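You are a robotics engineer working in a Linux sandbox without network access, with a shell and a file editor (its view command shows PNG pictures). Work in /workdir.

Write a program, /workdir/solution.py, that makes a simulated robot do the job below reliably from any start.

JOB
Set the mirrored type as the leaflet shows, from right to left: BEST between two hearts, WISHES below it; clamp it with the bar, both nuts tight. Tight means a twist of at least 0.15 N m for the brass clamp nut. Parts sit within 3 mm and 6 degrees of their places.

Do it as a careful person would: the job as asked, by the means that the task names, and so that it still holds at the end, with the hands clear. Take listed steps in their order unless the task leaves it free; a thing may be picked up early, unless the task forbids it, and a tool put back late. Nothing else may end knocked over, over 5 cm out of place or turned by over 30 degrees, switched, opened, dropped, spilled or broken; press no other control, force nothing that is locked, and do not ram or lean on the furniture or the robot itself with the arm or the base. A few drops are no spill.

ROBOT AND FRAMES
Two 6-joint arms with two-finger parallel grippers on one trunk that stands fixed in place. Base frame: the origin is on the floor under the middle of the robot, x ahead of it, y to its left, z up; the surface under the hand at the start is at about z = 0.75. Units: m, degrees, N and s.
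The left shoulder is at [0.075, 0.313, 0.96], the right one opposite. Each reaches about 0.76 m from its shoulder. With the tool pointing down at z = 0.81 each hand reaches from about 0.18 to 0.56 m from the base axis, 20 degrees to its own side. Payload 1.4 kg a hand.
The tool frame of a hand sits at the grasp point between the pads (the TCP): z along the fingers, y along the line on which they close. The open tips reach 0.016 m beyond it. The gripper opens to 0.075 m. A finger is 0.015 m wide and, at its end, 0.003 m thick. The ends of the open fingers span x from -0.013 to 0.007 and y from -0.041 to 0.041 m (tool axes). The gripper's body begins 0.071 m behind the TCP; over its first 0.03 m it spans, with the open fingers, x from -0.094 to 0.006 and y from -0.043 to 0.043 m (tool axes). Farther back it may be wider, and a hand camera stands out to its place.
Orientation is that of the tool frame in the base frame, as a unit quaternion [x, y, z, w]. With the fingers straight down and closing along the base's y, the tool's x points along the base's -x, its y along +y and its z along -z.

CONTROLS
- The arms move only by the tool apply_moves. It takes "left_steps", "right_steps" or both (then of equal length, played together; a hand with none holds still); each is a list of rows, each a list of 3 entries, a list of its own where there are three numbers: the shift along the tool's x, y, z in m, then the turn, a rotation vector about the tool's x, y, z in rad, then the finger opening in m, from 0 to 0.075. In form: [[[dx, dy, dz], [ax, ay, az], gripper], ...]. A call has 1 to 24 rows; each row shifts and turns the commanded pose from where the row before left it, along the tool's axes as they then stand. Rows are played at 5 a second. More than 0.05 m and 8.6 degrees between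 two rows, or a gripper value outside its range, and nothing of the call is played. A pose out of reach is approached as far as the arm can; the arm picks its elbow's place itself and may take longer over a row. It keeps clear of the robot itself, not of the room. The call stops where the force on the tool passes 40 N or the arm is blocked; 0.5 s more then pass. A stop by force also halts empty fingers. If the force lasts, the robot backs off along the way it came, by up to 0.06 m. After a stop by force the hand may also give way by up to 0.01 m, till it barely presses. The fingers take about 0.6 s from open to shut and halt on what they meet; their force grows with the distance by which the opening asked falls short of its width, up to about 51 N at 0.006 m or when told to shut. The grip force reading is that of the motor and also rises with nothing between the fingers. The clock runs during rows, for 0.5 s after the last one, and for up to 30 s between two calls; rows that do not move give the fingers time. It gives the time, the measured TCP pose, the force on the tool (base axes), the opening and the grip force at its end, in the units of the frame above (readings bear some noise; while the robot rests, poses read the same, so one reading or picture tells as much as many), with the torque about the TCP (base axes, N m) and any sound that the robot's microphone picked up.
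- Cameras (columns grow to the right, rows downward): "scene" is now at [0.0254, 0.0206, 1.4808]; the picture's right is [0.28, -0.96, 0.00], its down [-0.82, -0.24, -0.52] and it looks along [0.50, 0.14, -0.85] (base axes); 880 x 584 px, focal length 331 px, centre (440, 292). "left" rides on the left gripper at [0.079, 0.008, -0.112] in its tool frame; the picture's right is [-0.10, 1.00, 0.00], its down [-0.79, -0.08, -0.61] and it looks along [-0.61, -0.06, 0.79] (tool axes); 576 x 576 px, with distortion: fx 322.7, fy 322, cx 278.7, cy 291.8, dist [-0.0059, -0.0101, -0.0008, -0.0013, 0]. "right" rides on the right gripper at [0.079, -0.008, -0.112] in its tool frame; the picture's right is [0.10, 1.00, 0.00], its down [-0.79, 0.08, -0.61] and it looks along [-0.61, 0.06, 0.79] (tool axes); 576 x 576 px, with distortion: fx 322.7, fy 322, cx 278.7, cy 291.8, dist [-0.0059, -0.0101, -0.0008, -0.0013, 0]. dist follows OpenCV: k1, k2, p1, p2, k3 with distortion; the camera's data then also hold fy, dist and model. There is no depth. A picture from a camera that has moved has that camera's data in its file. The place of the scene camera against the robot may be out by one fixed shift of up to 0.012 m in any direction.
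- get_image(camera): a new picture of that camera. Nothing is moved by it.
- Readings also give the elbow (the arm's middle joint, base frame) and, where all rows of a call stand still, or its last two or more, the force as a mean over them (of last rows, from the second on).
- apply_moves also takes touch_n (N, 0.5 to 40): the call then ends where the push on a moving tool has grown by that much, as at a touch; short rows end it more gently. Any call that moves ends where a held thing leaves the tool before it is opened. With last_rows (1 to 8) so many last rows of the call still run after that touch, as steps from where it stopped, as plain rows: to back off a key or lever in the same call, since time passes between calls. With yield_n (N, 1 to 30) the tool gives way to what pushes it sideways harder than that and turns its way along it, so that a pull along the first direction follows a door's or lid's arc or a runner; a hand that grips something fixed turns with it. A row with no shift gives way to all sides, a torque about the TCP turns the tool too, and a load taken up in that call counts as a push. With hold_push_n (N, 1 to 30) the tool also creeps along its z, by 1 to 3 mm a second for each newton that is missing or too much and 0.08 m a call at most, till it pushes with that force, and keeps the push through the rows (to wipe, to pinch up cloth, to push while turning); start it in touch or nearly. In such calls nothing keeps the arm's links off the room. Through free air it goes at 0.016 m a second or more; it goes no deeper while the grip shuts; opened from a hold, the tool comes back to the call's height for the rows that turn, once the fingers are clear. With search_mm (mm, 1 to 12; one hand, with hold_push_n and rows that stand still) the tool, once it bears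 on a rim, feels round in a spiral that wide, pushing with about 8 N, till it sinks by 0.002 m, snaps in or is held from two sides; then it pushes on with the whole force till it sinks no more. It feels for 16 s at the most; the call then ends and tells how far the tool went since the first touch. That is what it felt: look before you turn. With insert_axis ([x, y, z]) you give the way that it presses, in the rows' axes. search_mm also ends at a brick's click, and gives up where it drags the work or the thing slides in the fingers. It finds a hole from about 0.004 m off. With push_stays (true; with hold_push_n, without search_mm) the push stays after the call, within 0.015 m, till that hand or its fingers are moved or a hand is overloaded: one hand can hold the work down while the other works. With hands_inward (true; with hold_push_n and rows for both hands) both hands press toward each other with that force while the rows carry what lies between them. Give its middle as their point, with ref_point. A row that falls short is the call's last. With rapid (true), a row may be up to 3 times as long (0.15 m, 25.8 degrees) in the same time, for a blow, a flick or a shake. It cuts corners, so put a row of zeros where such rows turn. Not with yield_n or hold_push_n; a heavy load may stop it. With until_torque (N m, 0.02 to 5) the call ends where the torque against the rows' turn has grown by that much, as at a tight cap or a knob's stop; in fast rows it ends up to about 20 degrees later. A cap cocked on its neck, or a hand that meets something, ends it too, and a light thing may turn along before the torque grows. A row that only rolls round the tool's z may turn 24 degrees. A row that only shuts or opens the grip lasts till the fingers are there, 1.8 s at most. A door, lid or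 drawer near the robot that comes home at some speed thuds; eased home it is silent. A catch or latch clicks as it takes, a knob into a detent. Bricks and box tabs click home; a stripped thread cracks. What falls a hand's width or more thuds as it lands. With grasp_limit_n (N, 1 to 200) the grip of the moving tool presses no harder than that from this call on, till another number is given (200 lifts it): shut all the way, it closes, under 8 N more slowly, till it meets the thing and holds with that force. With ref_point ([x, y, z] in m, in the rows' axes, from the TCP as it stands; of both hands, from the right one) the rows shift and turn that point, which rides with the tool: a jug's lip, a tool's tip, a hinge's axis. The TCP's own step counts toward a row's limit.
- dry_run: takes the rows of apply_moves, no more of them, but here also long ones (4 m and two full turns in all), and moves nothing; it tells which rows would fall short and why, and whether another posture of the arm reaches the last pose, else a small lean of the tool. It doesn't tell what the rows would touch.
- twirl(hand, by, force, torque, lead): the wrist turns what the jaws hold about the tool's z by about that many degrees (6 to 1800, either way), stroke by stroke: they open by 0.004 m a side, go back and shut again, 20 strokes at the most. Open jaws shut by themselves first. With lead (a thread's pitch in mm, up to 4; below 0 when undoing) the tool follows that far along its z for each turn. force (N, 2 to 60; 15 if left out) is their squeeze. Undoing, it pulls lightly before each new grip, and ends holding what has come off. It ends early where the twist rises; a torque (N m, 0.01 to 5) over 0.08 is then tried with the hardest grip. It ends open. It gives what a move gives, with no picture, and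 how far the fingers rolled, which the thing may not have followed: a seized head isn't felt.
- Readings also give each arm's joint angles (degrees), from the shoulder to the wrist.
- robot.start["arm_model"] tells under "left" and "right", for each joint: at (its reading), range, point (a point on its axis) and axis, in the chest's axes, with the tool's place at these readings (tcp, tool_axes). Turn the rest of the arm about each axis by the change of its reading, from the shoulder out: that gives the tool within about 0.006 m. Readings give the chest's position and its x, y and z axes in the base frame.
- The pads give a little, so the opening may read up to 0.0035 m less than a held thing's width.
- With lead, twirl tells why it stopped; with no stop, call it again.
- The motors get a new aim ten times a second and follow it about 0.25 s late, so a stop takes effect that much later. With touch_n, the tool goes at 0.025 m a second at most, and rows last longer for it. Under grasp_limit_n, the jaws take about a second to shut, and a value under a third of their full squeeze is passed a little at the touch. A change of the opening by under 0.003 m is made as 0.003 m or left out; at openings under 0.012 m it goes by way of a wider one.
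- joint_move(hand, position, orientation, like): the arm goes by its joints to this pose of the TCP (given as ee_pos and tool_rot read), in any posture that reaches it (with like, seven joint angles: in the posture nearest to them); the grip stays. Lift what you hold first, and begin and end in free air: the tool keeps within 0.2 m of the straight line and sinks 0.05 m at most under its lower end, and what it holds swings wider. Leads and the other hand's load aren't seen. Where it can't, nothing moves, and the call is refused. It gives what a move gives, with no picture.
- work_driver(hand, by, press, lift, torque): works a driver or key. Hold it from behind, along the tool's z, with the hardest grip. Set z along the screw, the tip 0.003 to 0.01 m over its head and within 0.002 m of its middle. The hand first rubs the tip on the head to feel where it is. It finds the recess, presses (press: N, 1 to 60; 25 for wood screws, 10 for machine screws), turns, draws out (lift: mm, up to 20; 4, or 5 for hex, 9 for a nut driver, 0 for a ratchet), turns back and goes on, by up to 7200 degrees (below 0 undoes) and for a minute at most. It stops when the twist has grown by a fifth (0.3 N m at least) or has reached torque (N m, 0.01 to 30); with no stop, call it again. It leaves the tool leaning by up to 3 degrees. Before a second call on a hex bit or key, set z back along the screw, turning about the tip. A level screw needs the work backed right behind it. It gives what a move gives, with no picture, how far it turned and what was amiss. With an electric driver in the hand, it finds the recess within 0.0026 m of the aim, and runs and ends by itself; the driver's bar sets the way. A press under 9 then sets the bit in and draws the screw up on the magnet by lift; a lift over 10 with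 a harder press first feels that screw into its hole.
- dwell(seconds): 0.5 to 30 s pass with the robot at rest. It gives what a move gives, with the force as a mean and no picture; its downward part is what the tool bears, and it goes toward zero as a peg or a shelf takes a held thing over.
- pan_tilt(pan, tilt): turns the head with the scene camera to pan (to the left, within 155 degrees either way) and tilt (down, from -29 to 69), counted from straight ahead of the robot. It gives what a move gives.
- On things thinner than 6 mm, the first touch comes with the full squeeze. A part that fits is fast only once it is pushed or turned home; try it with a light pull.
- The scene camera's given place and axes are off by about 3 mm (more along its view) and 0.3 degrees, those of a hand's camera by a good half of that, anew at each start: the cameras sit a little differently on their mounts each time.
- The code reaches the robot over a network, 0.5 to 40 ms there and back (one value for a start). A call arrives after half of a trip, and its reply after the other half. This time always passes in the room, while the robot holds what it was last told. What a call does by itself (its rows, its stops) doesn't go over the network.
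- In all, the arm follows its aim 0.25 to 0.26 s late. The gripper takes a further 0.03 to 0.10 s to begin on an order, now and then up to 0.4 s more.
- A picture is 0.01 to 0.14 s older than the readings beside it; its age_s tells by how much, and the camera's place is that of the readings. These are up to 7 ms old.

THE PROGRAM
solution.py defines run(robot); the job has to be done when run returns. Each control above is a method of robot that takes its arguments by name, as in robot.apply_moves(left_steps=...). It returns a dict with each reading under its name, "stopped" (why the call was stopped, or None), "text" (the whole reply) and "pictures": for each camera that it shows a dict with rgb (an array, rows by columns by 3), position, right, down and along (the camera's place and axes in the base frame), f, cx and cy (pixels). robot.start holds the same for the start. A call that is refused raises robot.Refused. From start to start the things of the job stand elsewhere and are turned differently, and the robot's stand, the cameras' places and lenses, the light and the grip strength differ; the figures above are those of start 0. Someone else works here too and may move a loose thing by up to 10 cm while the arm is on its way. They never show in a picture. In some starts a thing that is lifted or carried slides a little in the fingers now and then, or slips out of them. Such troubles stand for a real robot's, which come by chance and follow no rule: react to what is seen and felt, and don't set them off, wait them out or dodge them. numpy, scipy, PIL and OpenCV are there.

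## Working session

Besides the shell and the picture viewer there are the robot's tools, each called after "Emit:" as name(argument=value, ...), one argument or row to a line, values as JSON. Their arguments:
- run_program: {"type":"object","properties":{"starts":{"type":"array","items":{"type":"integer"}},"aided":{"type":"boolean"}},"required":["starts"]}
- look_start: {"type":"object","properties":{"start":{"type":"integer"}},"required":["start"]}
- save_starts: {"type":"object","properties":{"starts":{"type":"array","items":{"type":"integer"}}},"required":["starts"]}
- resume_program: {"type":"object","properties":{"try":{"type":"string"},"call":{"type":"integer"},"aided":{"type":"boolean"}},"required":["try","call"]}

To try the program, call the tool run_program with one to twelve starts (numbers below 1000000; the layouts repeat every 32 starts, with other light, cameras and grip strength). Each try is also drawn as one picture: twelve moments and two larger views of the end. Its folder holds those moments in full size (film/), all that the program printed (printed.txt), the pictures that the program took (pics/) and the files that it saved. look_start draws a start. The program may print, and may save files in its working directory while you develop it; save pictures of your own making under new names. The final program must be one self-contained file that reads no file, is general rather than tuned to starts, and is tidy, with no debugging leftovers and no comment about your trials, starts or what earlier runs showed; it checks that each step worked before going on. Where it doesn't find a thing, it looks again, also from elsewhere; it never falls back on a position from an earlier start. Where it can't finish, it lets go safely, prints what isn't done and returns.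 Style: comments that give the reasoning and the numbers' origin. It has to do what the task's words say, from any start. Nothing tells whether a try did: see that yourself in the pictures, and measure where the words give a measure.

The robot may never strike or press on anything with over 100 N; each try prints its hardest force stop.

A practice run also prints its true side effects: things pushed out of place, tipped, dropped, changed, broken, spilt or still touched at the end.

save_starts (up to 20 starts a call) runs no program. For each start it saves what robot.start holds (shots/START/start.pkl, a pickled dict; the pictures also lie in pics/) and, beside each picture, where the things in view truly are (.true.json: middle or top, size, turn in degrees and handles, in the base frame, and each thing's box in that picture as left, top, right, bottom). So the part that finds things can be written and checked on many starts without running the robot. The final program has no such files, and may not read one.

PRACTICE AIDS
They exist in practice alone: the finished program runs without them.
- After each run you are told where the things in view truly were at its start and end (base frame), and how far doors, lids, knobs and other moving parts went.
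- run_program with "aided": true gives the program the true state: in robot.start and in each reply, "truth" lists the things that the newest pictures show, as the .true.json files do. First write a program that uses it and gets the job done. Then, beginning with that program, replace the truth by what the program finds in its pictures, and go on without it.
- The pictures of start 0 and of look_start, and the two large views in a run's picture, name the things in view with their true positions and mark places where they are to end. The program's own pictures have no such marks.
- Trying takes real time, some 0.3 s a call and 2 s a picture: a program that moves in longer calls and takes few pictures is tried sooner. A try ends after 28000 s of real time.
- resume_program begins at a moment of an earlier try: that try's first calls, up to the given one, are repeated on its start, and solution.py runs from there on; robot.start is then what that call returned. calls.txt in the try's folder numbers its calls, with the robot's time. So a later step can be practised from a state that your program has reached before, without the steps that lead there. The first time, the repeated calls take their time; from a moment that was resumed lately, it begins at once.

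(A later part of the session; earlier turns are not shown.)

```bash
cd /workdir && cat src/d_chase.py src/e_parts.py src/f_world.py
```

```text
# ---------------------------------------------------------------- the chase
# Sizes were measured in close pictures. The chase's frame lies in the middle of its top face,
# x along the red arrow (the letters' up), y to the left.

DESK_Z, BOARD_Z, CHASE_Z, STUD_TOP_Z = 0.750, 0.759, 0.771, 0.792
CHASE_HALF = np.array([45, 125]) * MM
POCKET_HALF = np.array([15.3, 10.35]) * MM
POCKETS = [np.array([x, (k - 2.5) * 24, 0]) * MM for x in (22, -22) for k in range(6)]
TEXT = ["heart", "B", "E", "S", "T", "heart", "W", "I", "S", "H", "E", "S"]   # as POCKETS: from the right
STUD_Y = 108 * MM
ARROW = np.array([[19.25, 94.45, 0], [27, 94.45, 0], [27, 88.5, 0], [38, 98, 0],
                  [27, 107.5, 0], [27, 101.55, 0], [19.25, 101.55, 0]]) * MM


def chase_edges(step=4 * MM, filled=()):
    """A function that gives the chase's edge points for a camera at a given place."""
    fixed = [edge_points(ARROW, REDDER, step / 2, trim=1 * MM)]
    fixed += [edge_points(rectangle(*POCKET_HALF, 0, *place[:2]), DARKER, step, trim=2 * MM)
              for k, place in enumerate(POCKETS) if k not in filled]
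    rim = rectangle(*CHASE_HALF, 0)
    sides = [(a, np.cross(unit(b - a), EZ), edge_points([a, b], GREYER, step, False, 8 * MM))
             for a, b in zip(rim, np.roll(rim, -1, 0))]

    def visible(eye):
        # A side that faces the camera is as grey as the top, so its upper edge doesn't show.
        return np.concatenate(fixed + [points for a, out, points in sides if (eye - a) @ out < 0])
    return visible


def search_picture(view, guesses, reach, coarse=chase_edges(10 * MM)):
    """The three poses, each a guess shifted by up to reach pixels, in which these edges fit best."""
    maps = edge_maps(view, (DARKER, GREYER, REDDER), 1)
    found = []
    for guess in guesses:
        scores, shifts = shift_scores(view, maps, guess, coarse(apply(inv(guess), view.camera[:3, 3])), reach, 2)
        down, right = np.unravel_index(scores.argmax(), scores.shape)
        found.append((scores.max(), moved_in_picture(view, guess, shifts[[right, down]])))
    return [T for _, T in sorted(found, key=lambda f: -f[0])[:3]]
# ---------------------------------------------------------------- the loose parts
# Sizes (mm) were fitted to close pictures. A block's frame lies in its middle: z toward the letter,
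# x the letter's up. Its foot sticks out along x, and the bar clamps it there.

FOOT_TOP, BODY_TOP, LETTER_TOP, FOOT_HALF, BODY_HALF, WIDTH_HALF = -7, 14.1, 15, 14.9, 11, 10

# The mirrored letters as traced from above, "right,up" in mm; further outlines are holes.
LETTERS = {
    "heart": ["0,5.1 -2,6.9 -4.6,7.7 -7.3,6.4 -8.8,3.4 -7.9,.4 0,-7.7 7.9,.4 8.8,3.4 7.3,6.4 4.6,7.7 2,6.9"],
    "B": ["8.2,9.4 -2,9.4 -5.4,8.3 -6.9,6.2 -7.1,4 -6.3,2.1 -4.4,.6 -7,-.9 -8.2,-3.3 -8.1,-5.5 -7,-7.4 -5,-8.7 "
          "-2.2,-9.4 8.2,-9.4", "4.4,1.8 -.8,1.8 -2.7,2.5 -3.3,4.2 -2.8,5.9 -1,6.6 4.4,6.6",
          "4.4,-6.6 -1.6,-6.6 -3.6,-5.8 -4.4,-3.8 -3.7,-1.8 -1.8,-1 4.4,-1"],
    "E": ["7.7,9.4 -7.1,9.4 -7.1,6.6 3.8,6.6 3.8,1.6 -6.3,1.6 -6.3,-1.3 3.8,-1.3 3.8,-6.6 -7.7,-6.6 -7.7,-9.4 7.7,-9.4"],
    "S": ["-1.5,9.4 -4.2,8.8 -6.4,7.1 -7.3,4.9 -3.8,4.4 -2.1,6.4 .9,6.8 2.8,6.2 3.6,4.4 2.5,2.7 -3.9,1 -6.3,-.4 "
          "-7.8,-3 -7.4,-6.2 -5.7,-8.1 -3.2,-9.2 1.9,-9.4 5,-8.5 7,-6.8 8,-4.6 4.4,-4 2.6,-6.3 -.6,-6.7 -3.3,-5.8 "
          "-4.1,-3.9 -2.6,-2 3.2,-.5 5.6,.7 7.2,3.3 6.8,6.6 5.1,8.3 2.3,9.3"],
    "T": ["8.1,9.4 -8.1,9.4 -8.1,6.6 -1.9,6.6 -1.9,-9.4 1.9,-9.4 1.9,6.6 8.1,6.6"],
    "W": ["-8.8,9.4 -5.4,-9.4 -2.4,-9.4 0,4.5 2.4,-9.4 5.4,-9.4 8.8,9.4 6.2,9.4 3.8,-4.5 1.3,9.4 -1.3,9.4 -3.8,-4.5 "
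          "-6.2,9.4"],
    "I": ["1.9,9.4 -1.9,9.4 -1.9,-9.4 1.9,-9.4"],
    "H": ["-4.2,9.4 -8,9.4 -8,-9.4 -4.2,-9.4 -4.2,-1.25 4.2,-1.25 4.2,-9.4 8,-9.4 8,9.4 4.2,9.4 4.2,1.9 -4.2,1.9"],
    "A": ["2.2,9.4 -2.2,9.4 -8.8,-9.4 -5.2,-9.4 -3.6,-4.6 3.6,-4.6 5.2,-9.4 8.8,-9.4", "0,6 2.5,-1.7 -2.5,-1.7"],
    "F": ["6.9,9.4 -7,9.4 -7,6.5 3.1,6.5 3.1,.4 -6.7,.4 -6.7,-2.5 3.1,-2.5 3.1,-9.4 6.9,-9.4"],
    "N": ["8,9.4 3.6,9.4 -4.6,-4.4 -4.6,9.4 -8,9.4 -8,-9.4 -3.5,-9.4 4.6,4.6 4.6,-9.4 8,-9.4"],
}
OUTLINES = {name: [np.array([[float(up), -float(right), LETTER_TOP] for right, up in (p.split(",") for p in text.split())]) * MM
                   for text in texts] for name, texts in LETTERS.items()}
LETTER_EDGES = {name: np.concatenate([edge_points(outline, DARKER, 2 * MM) for outline in outlines])
                for name, outlines in OUTLINES.items()}
HALF_TURN = pose(about(EZ, 180))


def ring(radius, z, count, kind=ANY):
    turn = np.arange(count) * 2 * np.pi / count
    c, s, flat = np.cos(turn), np.sin(turn), 0 * turn
    return np.column_stack([c * radius * MM, s * radius * MM, flat + z * MM, np.sign(z) * -s, np.sign(z) * c, flat, flat + kind])


def block_outline(step):
    profile = [(FOOT_HALF, -15), (FOOT_HALF, FOOT_TOP), (BODY_HALF, FOOT_TOP), (BODY_HALF, BODY_TOP)]
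    profile += [(-x, z) for x, z in reversed(profile)]
    ends = np.array([[(x, y, z) for x, z in profile] for y in (-WIDTH_HALF, WIDTH_HALF)]) * MM
    return np.concatenate([edge_points(end, ANY, step, trim=0.8 * MM) for end in ends]
                          + [edge_points(pair, ANY, step, False, 1 * MM) for pair in zip(*ends)])


class Part:
    """A loose thing. Its kind gives
    shape, hull:  its boxes and its outermost points;
    fine, coarse: its edges;
    stances:      how it can lie, each with the turn after which it looks the same;
    jaws:         the closing line, the middle and distance of the faces that the fingers take, and
                  the lean about that line from which it safely falls into its first stance;
    depths:       how far the fingertips may pass that middle, the best first;
    asides, tips: how far they may lie beside it, and by how much the closing line may be tipped."""

    glyph, evidence, merit, home = None, 0.0, 1.0, False
    asides, tips = (0, 3, -3), (0,)

    def __init__(self, T):
        self.pose = T

    @property
    def boxes(self):
        return placed(self.pose, self.shape)

    @property
    def name(self):
        return (self.glyph + " " if self.glyph else "") + type(self).__name__.lower()

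    @classmethod
    def visible(cls, edges, eye):
        return in_sight(edges[:, :3], eye, cls.shape)

    def edges(self, eye):
        return self.fine[self.visible(self.fine, eye)]


class Block(Part):
    shape = [box((-FOOT_HALF, -WIDTH_HALF, -15), (FOOT_HALF, WIDTH_HALF, FOOT_TOP)),
             box((-BODY_HALF, -WIDTH_HALF, -15), (BODY_HALF, WIDTH_HALF, BODY_TOP))]
    hull = corners(shape)
    fine, coarse = block_outline(2 * MM), block_outline(4.5 * MM)
    # Upright, on its T-shaped side, on its front (leaning on foot and top edge), on its letter.
    stances = [(np.eye(3), 180), (about(EX, 90), 360), (about(EY, 100.4), 360), (about(EX, 180), 180)]
    # It tips over at 35 degrees about x and at 46 about y.
    jaws, depths = [(EX, 3.6 * EZ, 22, 20), (EY, 0 * EZ, 20, 30), (EZ, 0 * EZ, 30, 0)], (7, 3, 0)

    def edges(self, eye):
        own = super().edges(eye)
        if self.glyph is None or unit(eye - EZ * LETTER_TOP * MM)[2] < 0.3:
            return own
        # The letter is raised and dark all over: on the camera's side its outline is that of its base.
        letter = LETTER_EDGES[self.glyph].copy()
        letter[(np.cross(letter[:, 3:6], EZ) * (eye - letter[:, :3])).sum(1) > 0, 2] = BODY_TOP * MM
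        # The face's own rim is so close to the letter that the two would be mistaken.
        return np.concatenate([own[own[:, 2] < (BODY_TOP - 0.1) * MM], letter])


class Nut(Part):
    """A knurled disc, 24 by 10 mm, with its axis along z. Four boxes stand in for the disc."""
    shape = [(pose(about(EZ, turn)), np.array([11.1, 4.6, 5]) * MM) for turn in (0, 45, 90, 135)]
    hull = np.concatenate([ring(12, z, 24)[:, :3] for z in (-5, 5)])
    fine = np.concatenate([ring(11.7, z, 36) for z in (-4.6, 4.6)] + [ring(2.9, z, 12, DARKER) for z in (-5, 5)])
    coarse = fine[::2]
    stances = [(np.eye(3), 0), (about(EX, 90), 180)]
    jaws, depths = [(about(EZ, turn) @ EX, 0 * EZ, 24, 40) for turn in range(0, 180, 15)], (3, 1, -1)

    @classmethod
    def visible(cls, edges, eye):
        way = unit(eye - edges[:, :3])
        from_side = (way[..., :2] * unit(edges[:, :2])).sum(-1) > 0
        return (way[..., 2] * np.sign(edges[:, 2]) > 0.15) | (from_side & (edges[:, 6] == ANY))


BAR_GRIP = 92      # from the bar's middle; the fingers have room only beyond the rows' ends, at 70
OTHER_END = pose(about(EZ, 180), [0, -2 * BAR_GRIP * MM, 0])


def bar_outline():
    """Only the rounded ends tell where the bar lies lengthwise, so their points lie closer. The holes
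    are left out, as their two rims are mistaken for each other."""
    end = np.array([(9.45, 116.7), (8.6, 118.8), (6.45, 119.7), (-6.45, 119.7), (-8.6, 118.8), (-9.45, 116.7)])
    edges = []
    for sign, z in itertools.product((1, -1), (-3.8, 3.8)):
        rim = np.column_stack([sign * np.vstack([end, -end[0]]) - [0, BAR_GRIP], np.full(7, z)]) * MM
        edges += [edge_points(rim[:6], ANY, 1 * MM, False), edge_points(rim[5:], ANY, 4 * MM, False)]
    return np.concatenate(edges)


class Bar(Part):
    """240 by 19 by 8 mm, less its bevels. Its frame lies where it is gripped, y toward the nearer end."""
    shape = [box((-9.45, -119.7 - BAR_GRIP, -3.8), (9.45, 119.7 - BAR_GRIP, 3.8))]
    hull = np.array([(x, y - BAR_GRIP, z) for x in (-10, 10) for y in range(-120, 121, 10) for z in (-4, 4)]) * MM
    fine = coarse = bar_outline()
    stances = [(np.eye(3), 360)]
    # It may lie so far ahead that only a hand that leans forward reaches it.
    jaws, depths, asides, tips = [(EX, 0 * EZ, 19.2, 0)], (4, 2), (0,), (0, 4, -4, 8, -8, 12, -12, 16, -16, 20, -20)
# ---------------------------------------------------------------- what stands on the desk

class World:
    """The parts, and the fixed things as they were measured from the chase's top, in mm."""

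    def __init__(self, chase):
        self.chase, self.parts = chase, []
        self.seen = chase      # as a hand's camera last showed it; the loose board may creep a little
        self.unseen = []       # where parts may lie that aren't known yet
        desk, board, studs = ((z - CHASE_Z) / MM for z in (DESK_Z, BOARD_Z, STUD_TOP_Z))
        self.ground = placed(chase, [box((-600, -900, -200), (600, 900, desk)), box((-65, -330, -200), (125, 330, board))])
        self.studs = placed(chase, [box((-3, y - 3, 0), (3, y + 3, studs)) for y in (-STUD_Y / MM, STUD_Y / MM)])
        self.frame = placed(chase, [box((-53, -133, -50), (53, 133, 0))])      # the chase in its brackets
        # Behind the board: the leaflet, which leans back by 28 degrees, a box, an organiser and pens.
        leaflet = placed(pose(about(EY, 28), [0.135, 0, desk * MM]), [box((0, 172, -50), (100, 600, 305))])
        self.behind = placed(chase, leaflet + [box((225, -70, -50), (500, 172, 70)), box((178, -240, -50), (500, -140, 85)),
                                               box((205, -700, -50), (500, -70, 150))])
        self.rests = placed(chase, [box((78, y - 5, board), (114, y + 5, -4)) for y in (-60, 60)])
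        # What shows edges in a picture without being a loose part: solid things, and the outlines of
        # the board and of the desk's front, and the board's label.
        self.scenery = (self.studs + self.rests + placed(chase, [box((-54, -134, board), (54, 134, 0)),
                                                                 box((-61, 248, board), (-46, 325, board))]))
        outlines = [rectangle(0.095, 0.33, z * MM, 0.03) for z in (board, desk)] + [rectangle(0.3, 0.9, desk * MM, 0.045)]
        self.lines = [apply(chase, np.linspace(a, b, 30)) for outline in outlines for a, b in zip(outline, np.roll(outline, 1, 0))]

    def floor(self, point):
        """The height of what lies under a point."""
        x, y, _ = apply(inv(self.chase), point)
        if abs(x) < CHASE_HALF[0] and abs(y) < CHASE_HALF[1]:
            return CHASE_Z
        return BOARD_Z if abs(x - 0.03) < 0.095 and abs(y) < 0.33 else DESK_Z

    def boxes(self, but=()):
        return (self.ground + self.studs + self.rests + self.frame + self.behind + self.unseen
                + [one for part in self.parts if part not in but for one in part.boxes])

    def clearance(self, tools, gap, but=(), carried=None, limit=0.03):
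        """For each of the tool poses (n, 4, 4), the least distance that the hand has to spare.
        carried are further points in tool axes."""
        points, keep = gripper_points(gap)
        if carried is not None:
            points, keep = np.concatenate([points, carried]), np.append(keep, np.full(len(carried), 2 * MM))
        spread = points @ tools[:, :3, :3].transpose(0, 2, 1) + tools[:, None, :3, 3]
        return (gaps(spread, self.boxes(but), limit) - keep).min(1)
```

```bash
cd /workdir && cat src/g_hand.py src/h_setup.py src/i_survey.py
```

```text
# ---------------------------------------------------------------- one arm with its hand and camera

OPEN = 0.075
ROW_SHIFT, ROW_TURN = 0.045, 8.0      # a little under what a row may hold
CALL_ROWS = 24
TRAVEL_MARGIN = 0.012                 # a moving arm lags and cuts corners by about a centimetre
FIRST_JOINT_LAG = np.radians(0.12)    # how far it stops short, from its readings
JOINT_SPRINGS = np.array([80, 80, 80, 10, 10, 10.0])      # N m a radian: force readings over the joints' lag
# dry_run refuses poses in which the hand's outermost points come nearer to the chest than this.
CHEST_FRONT, CHEST_HALF = 0.14, 0.40
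BULK = np.array([(104, 0, -128), (92, 0, -105), (-94, 45, -55), (-94, -45, -55), (-44, 45, -130), (-44, -45, -130),
                 (-80, 0, -195), (-8, 0, -195)]) * MM


def nudge(x):
    return pose(rotation(x[3:6]), x[:3])


def hide_hand(view, gap, levels=((17, 0, -12), (-12, -22, -36, -62))):
    view.free[385:] = 0      # the gripper's body
    for side, part in itertools.product((-1, 1), levels):
        view.hide(apply(view.tool, finger_points(gap, side, part)), 4)


class Hand:
    """Takes and gives true poses. The readings differ from these by the joints' offsets and a
    shift of the arm's base, which are fitted to pictures of the chase."""

    # Expected sizes: offsets of the six joints, the base's shift and turn, the camera's on its mount.
    ERROR_SIGMA = np.concatenate([np.radians([0.8, 0.8, 0.8, 4, 4, 4]), loose(15, 0.7), loose(1.2, 0.2)])

    def __init__(self, robot, name):
        self.robot, self.name = robot, name
        self.side = 1.0 if name == "left" else -1.0
        self.reply = robot.start
        self.command = read_pose(robot.start, name)
        self.blank = View(robot.start["pictures"][name])      # for its lens and what the hand hides
        self.blank.tool = self.command
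        hide_hand(self.blank, OPEN)
        self.mount = inv(self.command) @ self.blank.given
        self.errors = np.zeros(18)
        self.samples = []
        self.gap = OPEN
        self.margin = 0.05
        self.bias = np.zeros(6)       # shift and turn of the command that bring the tool to its aim
        self.part = self.grip = None  # what the hand holds, and the tool's pose in that part's frame
        self.width = 0.0              # of that part between the fingers
        self.parking, self.parked = pose(tool_down(-20 * self.side), [0.27, 0.44 * self.side, 0.93]), False

    # ---- true poses and readings

    def base(self, errors):
        origin = pose(pos=ARM_BASE[self.name])
        return origin @ nudge(errors[6:12]) @ inv(origin)

    def true_pose(self, q, errors=None):
        errors = self.errors if errors is None else errors
        return self.base(errors) @ forward(self.name, q + errors[:6])

    def joints(self, T):
        """The readings that put the tool at true poses (..., 4, 4), and the room to the arm's limits."""
        q, room = inverse(self.name, inv(self.base(self.errors)) @ T)
        q = q - self.errors[:6]
        return q, np.minimum(room, np.degrees(np.minimum(q - JOINT_LOW, JOINT_HIGH - q).min(-1)))

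    def room(self, T):
        """Also to the robot's own body, for which 3 mm count as a degree."""
        points = BULK @ np.swapaxes(T[..., :3, :3], -1, -2) + T[..., None, :3, 3]
        ahead = np.maximum(points[..., 0] - CHEST_FRONT, np.abs(points[..., 1]) - CHEST_HALF).min(-1)
        return np.minimum(self.joints(T)[1], ahead / (3 * MM))

    @property
    def q(self):
        return inverse(self.name, read_pose(self.reply, self.name))[0]

    @property
    def pose(self):
        return self.true_pose(self.q)

    @property
    def aim(self):
        """The true pose that is commanded."""
        return self.true_pose(inverse(self.name, self.command)[0])

    @property
    def camera_in_tool(self):
        return self.mount @ nudge(self.errors[12:])

    @property
    def opening(self):
        return self.reply[self.name + "_finger_gap"]

    @property
    def holding(self):
        return self.part is not None and abs(self.opening - self.width) < 5 * MM

    def look(self):
        view = View(self.robot.get_image(camera=self.name)["pictures"][self.name])
        view.q = inverse(self.name, view.given @ inv(self.mount))[0]
        view.tool = self.true_pose(view.q)
        view.camera = view.tool @ self.camera_in_tool
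        hide_hand(view, self.opening)
        return view

    def learn(self, view, seen, chase):
        """Refits the errors, given that the chase showed at the pose seen in this view."""
        self.samples.append((view.q, inv(view.camera) @ seen))

        def misses(errors):
            mount, out = self.mount @ nudge(errors[12:]), []
            for q, local in self.samples:
                off = inv(chase) @ self.true_pose(q, errors) @ mount @ local
                # The joints' play leaves about 1 mm and 0.25 degrees that no fixed error explains.
                out.append(np.concatenate([off[:3, 3] / MM, cv2.Rodrigues(off[:3, :3])[0].ravel() / np.radians(0.25)]))
            return np.array(out)

        for _ in range(3):
            miss = misses(self.errors)
            jacobian = np.stack([(misses(self.errors + 1e-5 * d) - miss).ravel() / 1e-5 for d in np.eye(18)], 1)
            weight = np.repeat(1 / (1 + (miss ** 2).mean(1) / 4), 6) if len(miss) > 3 else np.ones(miss.size)
            self.errors = self.errors - np.linalg.solve(
                (jacobian.T * weight) @ jacobian + np.diag(self.ERROR_SIGMA ** -2),
                (jacobian.T * weight) @ miss.ravel() + self.errors / self.ERROR_SIGMA ** 2)

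    # ---- moving

    def line(self, start, end, shift=ROW_SHIFT, turn=ROW_TURN):
        """The joints' readings along a straight way, one set a row."""
        count = int(max(1, np.ceil(distance(start, end) / shift), np.ceil(angle(start, end) / turn)))
        return list(self.joints(np.array([between(start, end, (k + 1) / count) for k in range(count)]))[0])

    def swing(self, a, b):
        """Rows in which each joint turns evenly from readings a to b, which never leaves the reach."""
        poses = [forward(self.name, a + (b - a) * k / 8) for k in range(9)]
        steps = list(zip(poses, poses[1:]))
        count = max(8 * max(max(distance(*s) / ROW_SHIFT, angle(*s) / ROW_TURN) for s in steps),
                    np.degrees(np.abs(b - a)[:4]).max() / ROW_TURN)
        count = int(np.ceil(count - 1e-3))
        return [a + (b - a) * (k + 1) / count for k in range(count)]

    def play(self, path, gap=None):
        """Plays joint readings as rows; a plain number among them is a row that only sets the opening.
        A stop is a failure."""
        self.gap, self.parked = self.gap if gap is None else gap, False
        steps, last = [], self.command
        for item in path if len(path) else [self.gap]:
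            if np.isscalar(item):
                self.gap = item
                steps.append((None, item))
                continue
            T = forward(self.name, item)
            count = int(max(1, np.ceil(distance(last, T) / 0.049), np.ceil(angle(last, T) / 8.4)))
            steps += [(between(last, T, (k + 1) / count), self.gap) for k in range(count)]
            last = T
        for first in range(0, len(steps), CALL_ROWS):
            rows, command = [], self.command
            for T, opening in steps[first:first + CALL_ROWS]:
                # Rows are rounded here, so that the command that is kept is the one that is played.
                step = np.eye(4) if T is None else inv(command) @ T
                shift, turn = step[:3, 3].round(4), rotvec(step[:3, :3]).round(3)
                rows.append([shift.tolist(), turn.tolist(), float(opening)])
                command = command @ pose(rotation(turn), shift)
            self.reply = self.robot.apply_moves(**{self.name + "_steps": rows})
            self.command = command
            if self.reply["stopped"] or "out of reach" in self.reply["text"]:
                why = self.reply["stopped"] or "a pose was out of its reach"
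                dbg('   STOP', why, self.reply[self.name + '_ft_torque'])
                self.resync()
                # A part that has just been let go may still be reported as leaving the fingers.
                if "left the tool" in why and self.part is None and self.gap > 0:
                    ahead = [q for q in path if not np.isscalar(q)]
                    return self.play(ahead[np.argmin([np.abs(q - self.q).max() for q in ahead]):] if ahead else [])
                raise Failure(f"the {self.name} hand was stopped: {why}")

    def resync(self):
        """After a stop of either arm the robot's command isn't known; this sets it to where the tool is."""
        self.command = read_pose(self.reply, self.name)
        try:
            self.reply = self.robot.joint_move(hand=self.name, position=list(self.reply[self.name + "_ee_pos"]),
                                               orientation=list(self.reply[self.name + "_tool_rot"]),
                                               like=list(self.reply[self.name + "_joint angles"]))
        except self.robot.Refused:
            pass

    def go(self, T, gap=None, shift=ROW_SHIFT):
        self.play(self.line(self.aim, T, shift), gap)

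    def biased(self, T):
        return pose(rotation(self.bias[3:]) @ T[:3, :3], T[:3, 3] + self.bias[:3])

    def steer(self, T, gap=None, shift=0.01, by_way_of=()):
        """Goes to T in free air and learns the bias of the command. Weight and friction leave the
        tool up to a centimetre off, by much the same in steps of one direction."""
        stops = [self.aim] + [self.biased(stop) for stop in (*by_way_of, T)]
        path = [q for a, b in zip(stops, stops[1:]) for q in self.line(a, b, shift)]
        if by_way_of:
            path.insert(0, gap)
        else:      # the first joint hardly moves on the way down, so it is led by its friction's angle
            path[-1][0] += FIRST_JOINT_LAG * np.tanh((self.joints(T)[0][0] - self.q[0]) / np.radians(0.1))
        self.play(path, gap)
        now = self.pose
        self.bias = self.bias + 0.7 * np.concatenate([T[:3, 3] - now[:3, 3], rotvec(T[:3, :3] @ now[:3, :3].T)])

    def bearing(self, T, point, force):
        """The command with which the tool stays at T while it presses with this force at this point."""
        q = self.joints(self.biased(T))[0]
        frames = joint_frames(self.name, q + self.errors[:6])
        torques = [(frame[:3, :3] @ axis) @ np.cross(point - frame[:3, 3], force) for frame, axis in zip(frames, JOINT_AXES)]
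        return q + torques / JOINT_SPRINGS

    def raised(self, T, by, ahead):
        """Higher up and farther ahead, but drawn in toward the shoulder as far as the reach asks for."""
        inward = unit((ARM_BASE[self.name] - T[:3, 3]) * [1, 1, 0])
        ahead = np.clip(ahead - T[0, 3], 0, 0.1)
        options = np.array([shifted(T, by * (EZ + pull * inward) + ahead * EX) for pull in (0.0, 0.2, 0.5, 1.0)])
        return options[np.argmax(np.minimum(self.room(options), 8))]

    def route(self, T, world, gap):
        """The lowest way to T that keeps the margin, or else the one that comes nearest to it."""
        start, best = self.aim, (-np.inf, None)
        carried = None if self.part is None else apply(inv(self.grip), self.part.hull)
        low = min(start[2, 3], T[2, 3])
        for rise, ahead in itertools.product((0.0, 0.025, 0.05, 0.08, 0.12), (0.0, 0.36)):
            ends = [self.raised(end, max(0.0, rise - 0.7 * (end[2, 3] - low)), ahead) for end in (start, T)]
            stops = self.joints(np.array([start] + ends + [T]))[0]
            fine = np.concatenate([np.linspace(a, b, 2 + int(np.degrees(np.abs(b - a) * [3, 3, 3, 2, 2, 1]).max() / 5))
                                   for a, b in zip(stops, stops[1:])])
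            tools = np.array([self.true_pose(q) for q in fine])
            spare = world.clearance(tools, gap, carried=carried, limit=self.margin + 0.01)
            # Near its ends the way can't have more room than the ends themselves.
            steps = [np.linalg.norm(tools[:, :3, 3] - end[:3, 3], axis=1) for end in (start, T)]
            wanted = np.minimum(self.margin, np.minimum(spare[0] + 0.2 * steps[0], spare[-1] + 0.2 * steps[1]) - 2 * MM)
            room = self.room(np.concatenate([tools, ends]))
            merit = min(0.0, (spare - wanted).min(), (room.min() - min(4, room[0] - 0.5, self.room(T) - 0.5)) * MM)
            if merit > best[0]:
                best = merit, [q for a, b in zip(stops, stops[1:]) for q in self.swing(a, b)]
            if best[0] == 0:
                break
        if best[0] < -0.6 * self.margin:
            raise Failure(f"there is no free way for the {self.name} hand")
        return best[1]

    def travel(self, T, world, gap=None):
        wide = self.opening if self.part is not None else max(self.gap, self.gap if gap is None else gap)
        self.bias = np.zeros(6)
        self.play(self.route(T, world, wide), gap)

    def park(self, world):
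        if not self.parked:
            self.travel(self.parking, world)
            self.parked = True

    def viewpoint(self, target, R, away, lead=25.0):
        """The tool pose at which the camera sees the target from that far, lead degrees off the
        fingers' line; about 25 puts it in the free part of the picture, above the fingertips."""
        sight = R @ np.array([-np.sin(np.radians(lead)), 0.0, np.cos(np.radians(lead))])
        return pose(R, target - away * sight - R @ self.mount[:3, 3])
# ---------------------------------------------------------------- finding the chase, calibrating

HEAD_AIMS = ((0, 58), (15, 50), (-15, 50))      # pan and tilt


def levelled(T, z):
    return pose(about(EZ, heading(T[:3, 0])), [T[0, 3], T[1, 3], z])


def find_chase(robot):
    """With the head's camera. Its error of about a centimetre only shifts the frame of all that
    follows, as the arms are then calibrated against the chase."""
    for pan, tilt in HEAD_AIMS:
        robot.pan_tilt(pan=pan, tilt=tilt)
        view = View(robot.get_image(camera="scene")["pictures"]["scene"])
        guesses = [pose(about(EZ, yaw), [x, y, CHASE_Z]) for x in np.arange(0.35, 0.66, 0.05)
                   for y in np.arange(-0.2, 0.21, 0.1) for yaw in range(-16, 17, 4)]
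        fits = []
        for T in search_picture(view, guesses, 30):
            T[:3, 3] = view.on_plane(view.project(T[:3, 3]), CHASE_Z)
            fits.append(fit_pose([view], chase_edges(), levelled(T, CHASE_Z), loose((20, 20, 5), (0.3, 0.3, 5)), (3, 2, 2)))
        T, share, _ = max(fits, key=lambda f: f[1])
        if share > 0.55:
            return levelled(T, CHASE_Z)
    raise Failure("the chase was not found")


def calibrate(hand, world, looks=8):
    """Looks at the chase from postures that differ as much as they can in every joint."""
    chase = world.chase
    options = np.array([hand.viewpoint(apply(chase, [0, along * hand.side, 0]), tool_down(*turns), away, lead)
                        for turns in itertools.product(range(-150, 151, 30), (-10, 5, 20, 35), (-25, 0, 25))
                        for away, lead, along in ((0.18, 25, 0.03), (0.23, 22, 0.0), (0.23, 32, 0.04), (0.28, 30, 0.0))])
    options = options[hand.room(options) > 8]
    spare = world.clearance(options, OPEN, limit=0.08)
    q = hand.joints(options)[0]
    q = q / q.std(0)
    novelty = 100.0 - np.linalg.norm(q - q.mean(0), axis=1)
    for _ in range(looks + 5):
        # Until the first pictures are in, the fingers may be 3 cm from where they are thought to be.
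        hand.margin = 0.05 if len(hand.samples) < 2 else 0.025
        best = np.argmax(np.where(spare > hand.margin, novelty, -1))
        novelty = np.minimum(novelty, np.linalg.norm(q - q[best], axis=1))
        hand.travel(options[best], world)
        view = hand.look()
        # Before the first fit the camera may point 6 degrees off, which is 35 pixels.
        guesses = [chase @ pose(about(EZ, turn), [0, 0, dz]) for turn in (-6, -3, 0, 3, 6) for dz in (-0.015, 0, 0.015)]
        fits = [fit_pose([view], chase_edges(), T, loose(30, 10), (8, 6, 4, 3, 2, 2))
                for T in search_picture(view, guesses, 70)]
        seen, share, count = max(fits, key=lambda f: f[1])
        if share > 0.7 and count > 150:
            hand.learn(view, seen, chase)
        if len(hand.samples) == looks:
            break
    if len(hand.samples) < 5:
        raise Failure(f"the {hand.name} camera didn't see the chase often enough")
    hand.margin = TRAVEL_MARGIN
# ---------------------------------------------------------------- looking over the desk

def desk_grid(chase, xs, ys, step=0.03):
    """Points at a block's half height over this stretch of the chase's frame."""
    return apply(chase, [[x, y, 0.0] for x in np.arange(xs[0], xs[1] + 1e-6, step) for y in np.arange(ys[0], ys[1] + 1e-6, step)])


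def look_over(hand, world, spots, times=3, most=12):
    """Takes pictures till each spot has shown so many times, each time from another side."""
    targets = spots[np.unique(np.floor(spots[:, :2] / 0.06), axis=0, return_index=True)[1]]
    turns = [tool_down(*t) for t in itertools.product(range(-150, 151, 30), (-15, 0, 15, 30), (-20, 0, 20))]
    options = np.array([hand.viewpoint(np.zeros(3), R, away, 17) for R in turns for away in (0.22, 0.27)])
    options = np.concatenate([options + pose(np.zeros((3, 3)), target) * [[1], [1], [1], [0]] for target in targets])
    options = options[hand.room(options) > 8]
    options = options[np.random.default_rng(len(world.parts)).permutation(len(options))[:1200]]
    options = options[world.clearance(options, hand.gap, limit=0.04) > 0.025]
    if not len(options):
        return []
    cameras = options @ hand.camera_in_tool
    sights = spots - cameras[:, None, :3, 3]
    ranges = np.linalg.norm(sights, axis=2)
    free = cv2.erode(hand.blank.free, np.ones((41, 41), np.uint8), borderValue=0)
    px = np.clip(np.rint(hand.blank.pixels(sights @ cameras[:, :3, :3])).astype(int), 0, len(free) - 1)
    sights /= ranges[..., None]
    # Beyond 0.35 m a letter's stroke is under 4 pixels wide; in a flat view things hide each other.
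    worth = free[px[..., 1], px[..., 0]] * (ranges < 0.35) * (sights[..., 2] < -0.6) * np.minimum(1, 0.28 / ranges)
    need, chosen = np.full(len(spots), float(times)), []
    while len(chosen) < most:
        gain = worth @ np.where(need > 0.3, need, 0) ** 1.5
        best = gain.argmax()
        if gain[best] < 0.5 + 0.04 * len(spots):
            break
        chosen.append(options[best])
        need -= worth[best]
        worth = worth * np.where(worth[best] > 0, np.minimum(1, np.linalg.norm(sights - sights[best], axis=2) / 0.35), 1)
    views = []
    while chosen:
        nearest = np.abs(hand.joints(np.array(chosen))[0] - hand.q).max(1).argmin()
        hand.travel(chosen.pop(nearest), world)
        views.append(hand.look())
    return views
```

```bash
cd /workdir && cat src/j_find.py src/k_plan.py
```

```text
# ---------------------------------------------------------------- finding parts in pictures

REACH_PX = 4.0      # an edge this far from the model's no longer counts
BORDER = 80


def trace(view):
    """Gives the view its sharp edges, and for 8 directions a map of the nearness (0 to 255) of one."""
    if view.nearness is not None:
        return
    weighted = view.channels[..., :2] * np.float32([1.0, 0.85])
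    gx, gy = (cv2.Sobel(weighted, cv2.CV_32F, *d, scale=0.125) for d in ((1, 0), (0, 1)))
    size = np.hypot(gx, gy)
    # A shadow's slope stays when it is blurred; a real edge's falls to half.
    sharp = size - np.hypot(cv2.GaussianBlur(gx, (0, 0), 2.0), cv2.GaussianBlur(gy, (0, 0), 2.0))
    warm = sharp[..., 1] > sharp[..., 0]
    gx, gy, sharp = (np.where(warm, a[..., 1], a[..., 0]) for a in (gx, gy, sharp))
    grain = np.median(np.abs(sharp[view.free > 0])) * np.maximum(1.0, 90 / view.smooth[..., 1])
    view.edges = (cv2.Canny((gx * 4000).astype(np.int16), (gy * 4000).astype(np.int16), 60, 120, L2gradient=True) > 0) \
        & (sharp > 0.004 + 2.0 * grain) & (view.free > 0)
    direction = np.arctan2(gy, gx) / (np.pi / 8)
    maps = []
    for k in range(8):
        far = cv2.distanceTransform((~(view.edges & (np.abs((direction - k + 4) % 8 - 4) < 1.1))).astype(np.uint8), cv2.DIST_L2, 3)
        maps.append(np.where(view.free > 0, 255 * np.maximum(0, 1 - far / REACH_PX), UNKNOWN).astype(np.uint8))
    view.nearness = np.pad(maps, ((0, 0), (BORDER, BORDER), (BORDER, BORDER)), constant_values=UNKNOWN)


UNKNOWN = 100      # what a hidden edge counts: more than bare wood, less than a match


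def nearness(view, points, tangents, shifts):
    """The nearness of a like edge for each point and each shift in whole pixels."""
    px = view.project(points)
    along = view.project(points + 0.2 * MM * tangents) - px
    bins = np.rint(np.arctan2(along[:, 1], along[:, 0]) / (np.pi / 8) + 4).astype(int) % 8
    _, h, w = view.nearness.shape
    x, y = np.clip(np.rint(px).astype(int) + BORDER, 0, [w - 1, h - 1]).T
    return view.nearness.take(((bins * h + y) * w + x)[:, None] + (shifts[:, 1] * w + shifts[:, 0]), mode="clip")


def square(reach, step):
    line = np.arange(-int(reach / step + 1e-6), int(reach / step + 1e-6) + 1) * step
    return np.stack(np.meshgrid(line, line), -1).reshape(-1, 2)


def sweep(views, kind, poses, moves):
    """How well the kind's outline fits in each of the poses, shifted by each of the moves."""
    total, count, middle = np.zeros((len(poses), len(moves))), np.zeros(len(poses)), poses[:, :3, 3].mean(0)
    for view in views:
        eyes = np.einsum("nij,ni->nj", poses[:, :3, :3], view.camera[:3, 3] - poses[:, :3, 3])
        which, edge = np.nonzero(kind.visible(kind.coarse, eyes[:, None]))
        points, tangents = (np.einsum("nij,nj->ni", poses[which, :3, :3], kind.coarse[edge, k:k + 3]) for k in (0, 3))
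        shifts = np.rint(view.project(middle + moves) - view.project(middle)).astype(int)
        values = nearness(view, points + poses[which, :3, 3], tangents, shifts)
        total += np.add.reduceat(values, np.searchsorted(which, np.arange(len(poses))), dtype=np.uint16)
        count += np.bincount(which, minlength=len(poses))
    return total / count[:, None] / 255


FACE_STEP = 0.5 * MM
FACE_LINE = (np.arange(52) - 25.5) * FACE_STEP
FACE = np.stack(np.broadcast_arrays(FACE_LINE[:, None], FACE_LINE[None, :], 14.6 * MM), -1)


def letter_template(outlines):
    sheet = np.full((42 * 8, 38 * 8), 255, np.uint8)      # 21 by 19 mm of the face, drawn 8 times as fine
    cv2.fillPoly(sheet, [np.rint(o[:, 1::-1] / FACE_STEP * 8 + [151.5, 167.5]).astype(np.int32) for o in outlines], 0)
    return cv2.GaussianBlur(cv2.resize(sheet, (38, 42), interpolation=cv2.INTER_AREA).astype(np.float32), (0, 0), 1.1)


TEMPLATES = {name: letter_template(outlines) for name, outlines in OUTLINES.items()}


def read_letter(T, views):
    """The glyph, its match (1 is perfect), the pose with the glyph the right way up, and the weight of
    the evidence; the weight is 0 where no view shows the face."""
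    names, matches, weight = list(TEMPLATES), np.zeros((2, len(TEMPLATES))), 0.0
    for view in views:
        sight = apply(inv(T), view.camera[:3, 3]) - EZ * LETTER_TOP * MM
        px = view.project(apply(T, FACE))
        if unit(sight)[2] > 0.3 and view.sees(px[8:-8, 8:-8], 1).mean() > 0.95:
            face = view.sample(view.smooth[..., 1], px)
            trust = (unit(sight)[2] * 0.2 / np.linalg.norm(sight)) ** 2
            matches += trust * np.array([[cv2.matchTemplate(image, TEMPLATES[name], cv2.TM_CCOEFF_NORMED).max() for name in names]
                                         for image in (face, face[::-1, ::-1].copy())])
            weight += trust
    turned, best = np.unravel_index(matches.argmax(), matches.shape)
    return names[best], matches.max() / max(weight, 1e-6), T @ HALF_TURN if turned else T, weight


def support(part, views):
    """How well the views bear the part out, from 0 to 1: the share of its edges that show, less the
    edges within its outline that it doesn't explain. Each view may be off by 2 pixels."""
    total, count, shifts = 0.0, 0.0, square(2, 1)
    for view in views:
        edges = part.edges(apply(inv(part.pose), view.camera[:3, 3]))
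        edges = edges[view.sees(view.project(apply(part.pose, edges[:, :3])))]
        if len(edges) < 25:
            continue
        values = nearness(view, apply(part.pose, edges[:, :3]), edges[:, 3:6] @ part.pose[:3, :3].T, shifts) / 255
        shares = np.clip(2.2 * values - 0.9, 0, 1).mean(0)
        total, count = total + shares.max() * len(edges), count + len(edges)
    return total / (count + 8)


def slid(views, T, reach=12):
    """A bar's pose, moved lengthwise by up to reach mm to where its ends fit best."""
    along = np.arange(-reach, reach + 0.1, 0.5)
    poses = np.array([T @ pose(pos=y * MM * EY) for y in along])
    return poses[np.argmax(sweep(views, Bar, poses, np.zeros((1, 3)))[:, 0] - 0.0005 * np.abs(along))]


def refine(part, views, sigma=loose(3, 8), radii=(4, 3, 2)):
    """Fits the part's pose, reads a block's letter, and returns the support."""
    prior = part.pose
    part.pose = fit_pose(views, part.edges, part.pose, sigma, radii)[0]
    if isinstance(part, Bar):
        part.pose = fit_pose(views, part.edges, slid(views, part.pose), sigma, (3, 2))[0]
    if isinstance(part, Block):
        glyph, match, T, weight = read_letter(part.pose, views)
        if weight > max(0.1, 1.2 * part.evidence) and match > 0.7:
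            part.glyph, part.evidence = glyph, weight
            part.pose = fit_pose(views, part.edges, T, sigma, (3, 2), prior=prior @ inv(part.pose) @ T)[0]
        elif weight > 0.5 and match < 0.7:
            return support(part, views) - 0.15
    return support(part, views)


def settled(part):
    """The part's pose, made to lie exactly in a stance if it is within 6 degrees of it."""
    T = part.pose.copy()
    for (stance, _), mirror in itertools.product(part.stances, SIGNS):
        level = stance[2] * (mirror if isinstance(part, Nut) else [*mirror[:2], 1])
        if T[2, :3] @ level > np.cos(np.radians(6)):
            T[:3, :3] = T[:3, :3] @ rotation(np.cross(level, T[2, :3]))
    if isinstance(part, Nut):      # it looks the same in any turn about its axis, so x is made level
        x = unit(np.cross(EZ, T[:3, 2]) + 1e-3 * T[:3, 0] * [1, 1, 0])
        T[:3, :3] = np.stack([x, np.cross(T[:3, 2], x), T[:3, 2]], 1)
    return T


def resting(kind, R, spot, floor):
    return pose(R, [spot[0], spot[1], floor - (kind.hull @ R[2]).min()])


def resting_poses(kind, world, spot, reach, step=10):
    """How a part of this kind can lie near the spot: flat, or leaning on the board's edge."""
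    x, y, _ = apply(inv(world.chase), spot)
    beyond = {(-1, 0): -0.065 - x, (1, 0): x - 0.125, (0, 1): y - 0.33, (0, -1): -0.33 - y}
    floors = [(z, np.eye(3)) for z in {world.floor(spot + [dx, dy, 0]) for dx, dy in square(0.7 * reach, 0.7 * reach)}]
    for out, gap in beyond.items():
        if gap == max(beyond.values()) and abs(gap - 0.012) < reach:
            axis = world.chase[:3, :3] @ np.cross(EZ, [*out, 0])
            floors += [(DESK_Z, about(axis, tilt)) for tilt in ((23,) if kind is Block else (25, 47))]
    poses = []
    for (z, lean), (stance, period) in itertools.product(floors, kind.stances):
        for yaw in range(0, max(period, 1), step):
            R = lean @ about(EZ, yaw) @ stance
            poses.append(resting(kind, R, spot, z))
    return np.array(poses)


def showing(views, spot, most=4):
    """The views that show the spot's surroundings, the most complete and nearest first."""
    around = spot + np.column_stack([square(0.02, 0.01), np.zeros(25)])
    seen = [(view.sees(view.project(around)).mean(), np.linalg.norm(view.camera[:3, 3] - spot), view) for view in views]
    return [view for share, away, view in sorted(seen, key=lambda s: s[1] / (s[0] + 0.01) ** 2) if share > 0.6 and away < 0.42][:most]


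def identify(views, world, spot, kinds=(Block, Nut), reach=0.018):
    """The part that fits best near the spot, and its support."""
    views, best = showing(views, spot), (0.0, None)
    moves = np.column_stack([square(reach, 2 * MM), np.zeros(len(square(reach, 2 * MM)))])
    for kind in kinds if views else ():
        poses = resting_poses(kind, world, spot, reach)
        scores = sweep(views, kind, poses, moves)
        tried = []
        for k in np.argsort(-scores.max(1)):
            T = shifted(poses[k], moves[scores[k].argmax()])
            if scores[k].max() < max(0.42, scores.max() - 0.1) or len(tried) == (6 if kind is Block else 2):
                break
            if all(min(angle(T, other), angle(T @ HALF_TURN, other)) > 13 or distance(T, other) > 6 * MM for other in tried):
                tried.append(T)
                part = kind(T)
                merit = refine(part, views)
                part.coarse_score = scores[k].max()
                best = max(best, (merit, part), key=lambda b: b[0])
    return best


def clutter(view, world, parts):
    """The length of unexplained edge per area round each pixel, in 1/pixel."""
    trace(view)
    clean = view.without(world.scenery)
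    for part in parts:
        clean.hide(apply(part.pose, part.hull), 5)
    for line in world.lines:
        local = apply(inv(view.camera), line)
        cv2.polylines(clean.free, [np.rint(view.pixels(local[local[:, 2] > 0.03])).astype(np.int32)], False, 0, 9)
    return cv2.GaussianBlur((view.edges * clean.free).astype(np.float32), (0, 0), 11)


def discover(views, world, spots, log=None):
    """Adds to the world the parts that the views show near these spots."""
    cells = np.unique(np.rint((spots[:, None, :2] + square(0.02, 0.004)).reshape(-1, 2) / 0.004), axis=0) * 0.004
    cells = np.column_stack([cells, np.full(len(cells), DESK_Z + 0.018)])
    pixels = [view.project(cells) for view in views]
    ranges = np.array([np.linalg.norm(cells - view.camera[:3, 3], axis=1) for view in views])
    seen = np.array([view.sees(px, 10) for view, px in zip(views, pixels)]) & (ranges < 0.42)
    untried, found, busy = np.ones(len(cells), bool), [], None
    for _ in range(40):
        if busy is None:
            busy = np.array([view.sample(clutter(view, world, world.parts), px) * view.focal[0] for view, px in zip(views, pixels)])
            busy = (np.sqrt(busy / ranges * MM) * seen).sum(0) ** 2 / (seen.sum(0) + 0.2) ** 2
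        best = np.argmax(busy * untried)
        if busy[best] * untried[best] < 0.03:
            break
        merit, part = identify(views, world, cells[best])
        apart = part is not None and all(distance(part.pose, other.pose) > 0.016 for other in world.parts)
        if log is not None: log.append((busy[best], cells[best], merit, part, apart))
        if merit > 0.55 and apart:
            part.pose, part.merit = settled(part), merit
            world.parts.append(part)
            found.append(part)
            busy = None
        untried &= np.linalg.norm(cells - cells[best], axis=1) > 0.014
    return found
# ---------------------------------------------------------------- choosing grips and stopovers
# A part that lies on its side, points the wrong way or is on the wrong arm's side can't go home in
# one grip. It is then put down on the free desk in front of the board and taken anew.

HOVER = 0.045          # from here a grip is looked at; it clears a block of 30 mm
GRIP_STEP = 10         # degrees between the grips round one closing line
TIP = 17 * MM          # from the TCP to the fingertips
SLACK = 12 * MM        # how much wider than a part the fingers come down


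def upward(tools):
    """The steepest way up that keeps a part between the open fingers."""
    closing = tools[..., :3, 1]
    return unit(EZ - closing * closing[..., 2:])


def lifted(tools, by):
    tools = tools.copy()
    tools[..., :3, 3] += by * upward(tools)
    return tools


class Grips:
    """All grips on one kind of part: tool poses in its frame by jaw, turn and variant."""

    def __init__(self, kind):
        jaws = [(sign * axis, middle * MM, width * MM, lean) for sign in (1, -1) for axis, middle, width, lean in kind.jaws]
        variants = list(itertools.product(enumerate(kind.depths), kind.asides, kind.tips))
        self.usual = len(kind.asides) * len(kind.tips)      # the second depth, square and in the middle
        self.tools = np.zeros((len(jaws), 360 // GRIP_STEP, len(variants), 4, 4))
        self.costs = np.zeros(self.tools.shape[:3])
        self.widths, self.leans = (np.array([jaw[k] for jaw in jaws]) for k in (2, 3))
        for j, (closing, middle, width, _) in enumerate(jaws):
            for k in range(self.tools.shape[1]):
                approach = about(closing, k * GRIP_STEP) @ (-EZ if closing[2] == 0 else EX)
                T = pose(np.stack([np.cross(closing, approach), closing, approach], 1), middle)
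                self.tools[j, k] = [pose(about(EY, tip)) @ T @ pose(pos=[aside * MM, 0, depth * MM - TIP])
                                    for (_, depth), aside, tip in variants]
            # The fingers must not meet the part anywhere but on those faces, as on a block's foot.
            fingers = np.concatenate([finger_points(width + 4 * MM + max(kind.tips) * 0.1 * MM, side, (17, 14, 11, 7, 4, 0, -4)) for side in (-1, 1)])
            spread = fingers @ np.swapaxes(self.tools[j, ..., :3, :3], -1, -2) + self.tools[j, ..., None, :3, 3]
            self.costs[j] = np.where(gaps(spread, kind.shape).min(-1) > 1.8 * MM, 0.5 * (closing[2] != 0), np.inf)
        self.costs += [0.12 * rank ** 1.5 + 0.02 * abs(aside) + 0.03 * abs(tip) for (rank, _), aside, tip in variants]


GRIPS = {kind: Grips(kind) for kind in (Block, Nut, Bar)}


def strain(hand, tools):
    """The cost of reaching these tool poses from above; one more grip would cost 1."""
    cost = np.full(tools.shape[:-2], np.inf)
    steep = tools[..., 2, 2] < -np.cos(np.radians(52))
    room = np.minimum(hand.room(tools[steep]), hand.room(lifted(tools[steep], HOVER)))
    cost[steep] = np.where(room > 6, 0.8 * np.clip((22 - room) / 16, 0, 1) ** 2 + 0.4 * (1 + tools[steep][:, 2, 2]), np.inf)
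    return cost


def obliqueness(hand, tools):
    """The sine of the angle between the vertical and the camera's sight to the fingertips. A picture
    tells a held part's range only to 2 mm, and this share of that goes sideways."""
    return np.sqrt(1 - (tools[..., 2, :3] @ unit(hand.mount[:3, 3] - TIP * EZ)) ** 2)


def crowding(world, tools, gap, part):
    """The cost of what stands near these tool poses and the way down to them."""
    spare = np.min([world.clearance(lifted(tools, by), gap, [part], limit=0.012) for by in (0, 0.012, 0.026, HOVER)], 0)
    return np.where(spare > 0, 0.6 * np.clip(1 - spare / (4 * MM), 0, 1) ** 2, np.inf)


def grip_costs(hands, world, part, T, slack=SLACK):
    """For the part at pose T, by hand, jaw, turn and variant."""
    grips = GRIPS[type(part)]
    tools = T @ grips.tools
    costs = np.array([strain(hand, tools) for hand in hands]) + grips.costs
    for j, width in enumerate(grips.widths):
        open_to = np.isfinite(costs[:, j]).any(0)
        if open_to.any():
            costs[:, j, open_to] += crowding(world, tools[j, open_to], width + slack, part)
    return costs


def stopovers(world, part, count=10):
    """Poses in which the part could be put down, at the freest spots, and what each costs."""
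    spots = desk_grid(world.chase, (-0.18, -0.12), (-0.27, 0.27))
    others = np.array([other.pose[:2, 3] for other in world.parts if other is not part] + [[0, 0]])
    length = [0, 0.2 if isinstance(part, Bar) else 0]
    near = np.linalg.norm(np.maximum(np.abs(spots[:, None, :2] - others) - length, 0), axis=2).min(1)
    crowd = np.where(near > 0.045, np.clip((0.11 - near) / 0.06, 0, 1) ** 2, np.inf)
    order = crowd + np.abs(spots[:, 1] - world.chase[1, 3])
    poses, costs = [], []
    for _ in range(count):
        best = order.argmin()
        order = order + 0.3 * np.exp(-(np.linalg.norm(spots - spots[best], axis=1) / 0.04) ** 2)
        if isinstance(part, Nut):
            turns = [(about(EX, flip), 0.0) for flip in (0, 180)]
        elif isinstance(part, Bar):
            turns = [(world.chase[:3, :3] @ about(EZ, yaw), 0.0) for yaw in (0, 180)]
        else:
            stances = [(np.eye(3), 0.0)] + [(about(axis, sign * tilt), 0.3) for axis, tilt in ((EX, 90), (EY, 100.4)) for sign in (1, -1)]
            turns = [(about(EZ, yaw) @ stance, cost) for stance, cost in stances for yaw in range(0, 360, 30)]
        poses += [resting(part, R, spots[best], DESK_Z) for R, _ in turns]
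        costs += [crowd[best] + cost for _, cost in turns]
    return np.array(poses), np.array(costs)


class Move:
    """One grip. The part goes home if stopover is None, else it is let go at release to lie there."""

    def __init__(self, cost, hand=None, grip=None, width=0.0, stopover=None, release=None):
        self.cost, self.hand, self.grip, self.width, self.stopover, self.release = cost, hand, grip, width, stopover, release


def plan(hands, world, part, homing):
    """The first move of the cheapest sequence; homing gives the cost of going home with each grip.
    A block whose letter isn't known yet has to stand upright on the desk first."""
    grips = GRIPS[type(part)]
    unread = isinstance(part, Block) and part.glyph is None
    places, place_costs = stopovers(world, part)
    upright = np.abs(places[:, 2, 2]) > 0.99
    # At a stopover only the reach and the desk are weighed at first, for one variant of each grip.
    tools = places[:, None, None] @ grips.tools[:, :, grips.usual]
    points, keep = gripper_points(0.035)
    above = (tools[..., 2, :3] @ points[::3].T - keep[::3]).min(-1) + tools[..., 2, 3] > DESK_Z - 2 * MM
    there = np.array([np.where(above, strain(hand, tools), np.inf) for hand in hands], np.float32)
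    # Letting go with a lean is like holding the part by a neighbouring turn of the same jaw.
    steps = np.arange(-4, 5)
    limits = np.where(upright[:, None], grips.leans, np.minimum(grips.leans, GRIP_STEP))[..., None]
    leaning = np.array([np.roll(there, -step, -1) + place_costs[:, None, None]
                        + np.where(abs(step) * GRIP_STEP <= limits, 0.5 * (step * GRIP_STEP / (limits + 1)) ** 2, np.inf)
                        for step in steps], np.float32)
    putting, there = leaning.min(0), there + grips.costs.min(-1) + 1
    remaining = np.where(upright | (not unread), (there + homing.min(-1)[:, None]).min((0, 2, 3)), np.inf)
    for _ in range(3):
        onward = (putting + remaining[:, None, None]).min(1)
        remaining = np.minimum(remaining, (there + onward[:, None]).min((0, 2, 3)))

    taking = grip_costs(hands, world, part, part.pose) + 1
    direct = taking + homing + (np.inf if unread else 0)
    h, j, k, v = np.unravel_index(direct.argmin(), direct.shape)
    best = Move(direct.min(), hands[h], grips.tools[j, k, v], grips.widths[j])
    bounds = taking + onward[..., None]
    for h, j, k, v in zip(*np.unravel_index(np.argsort(bounds, None)[:80], bounds.shape)):
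        if bounds[h, j, k, v] >= best.cost - 0.05:
            break
        ahead, grip = leaning[:, h, :, j, k] + remaining, grips.tools[j, k, v]
        s, p = np.unravel_index(np.argsort(ahead, None)[:16], ahead.shape)
        turns = tools[p, j, (k + steps[s]) % tools.shape[2], :3, :3] @ grip[:3, :3].T
        releases = np.array([resting(part, R, spot, DESK_Z) for R, spot in zip(turns, places[p, :3, 3])])
        costs = taking[h, j, k, v] + ahead[s, p] + crowding(world, releases @ grip, grips.widths[j] + SLACK, part)
        if costs.min() < best.cost:
            best = Move(costs.min(), hands[h], grip, grips.widths[j], places[p[costs.argmin()]], releases[costs.argmin()])
    return best
```

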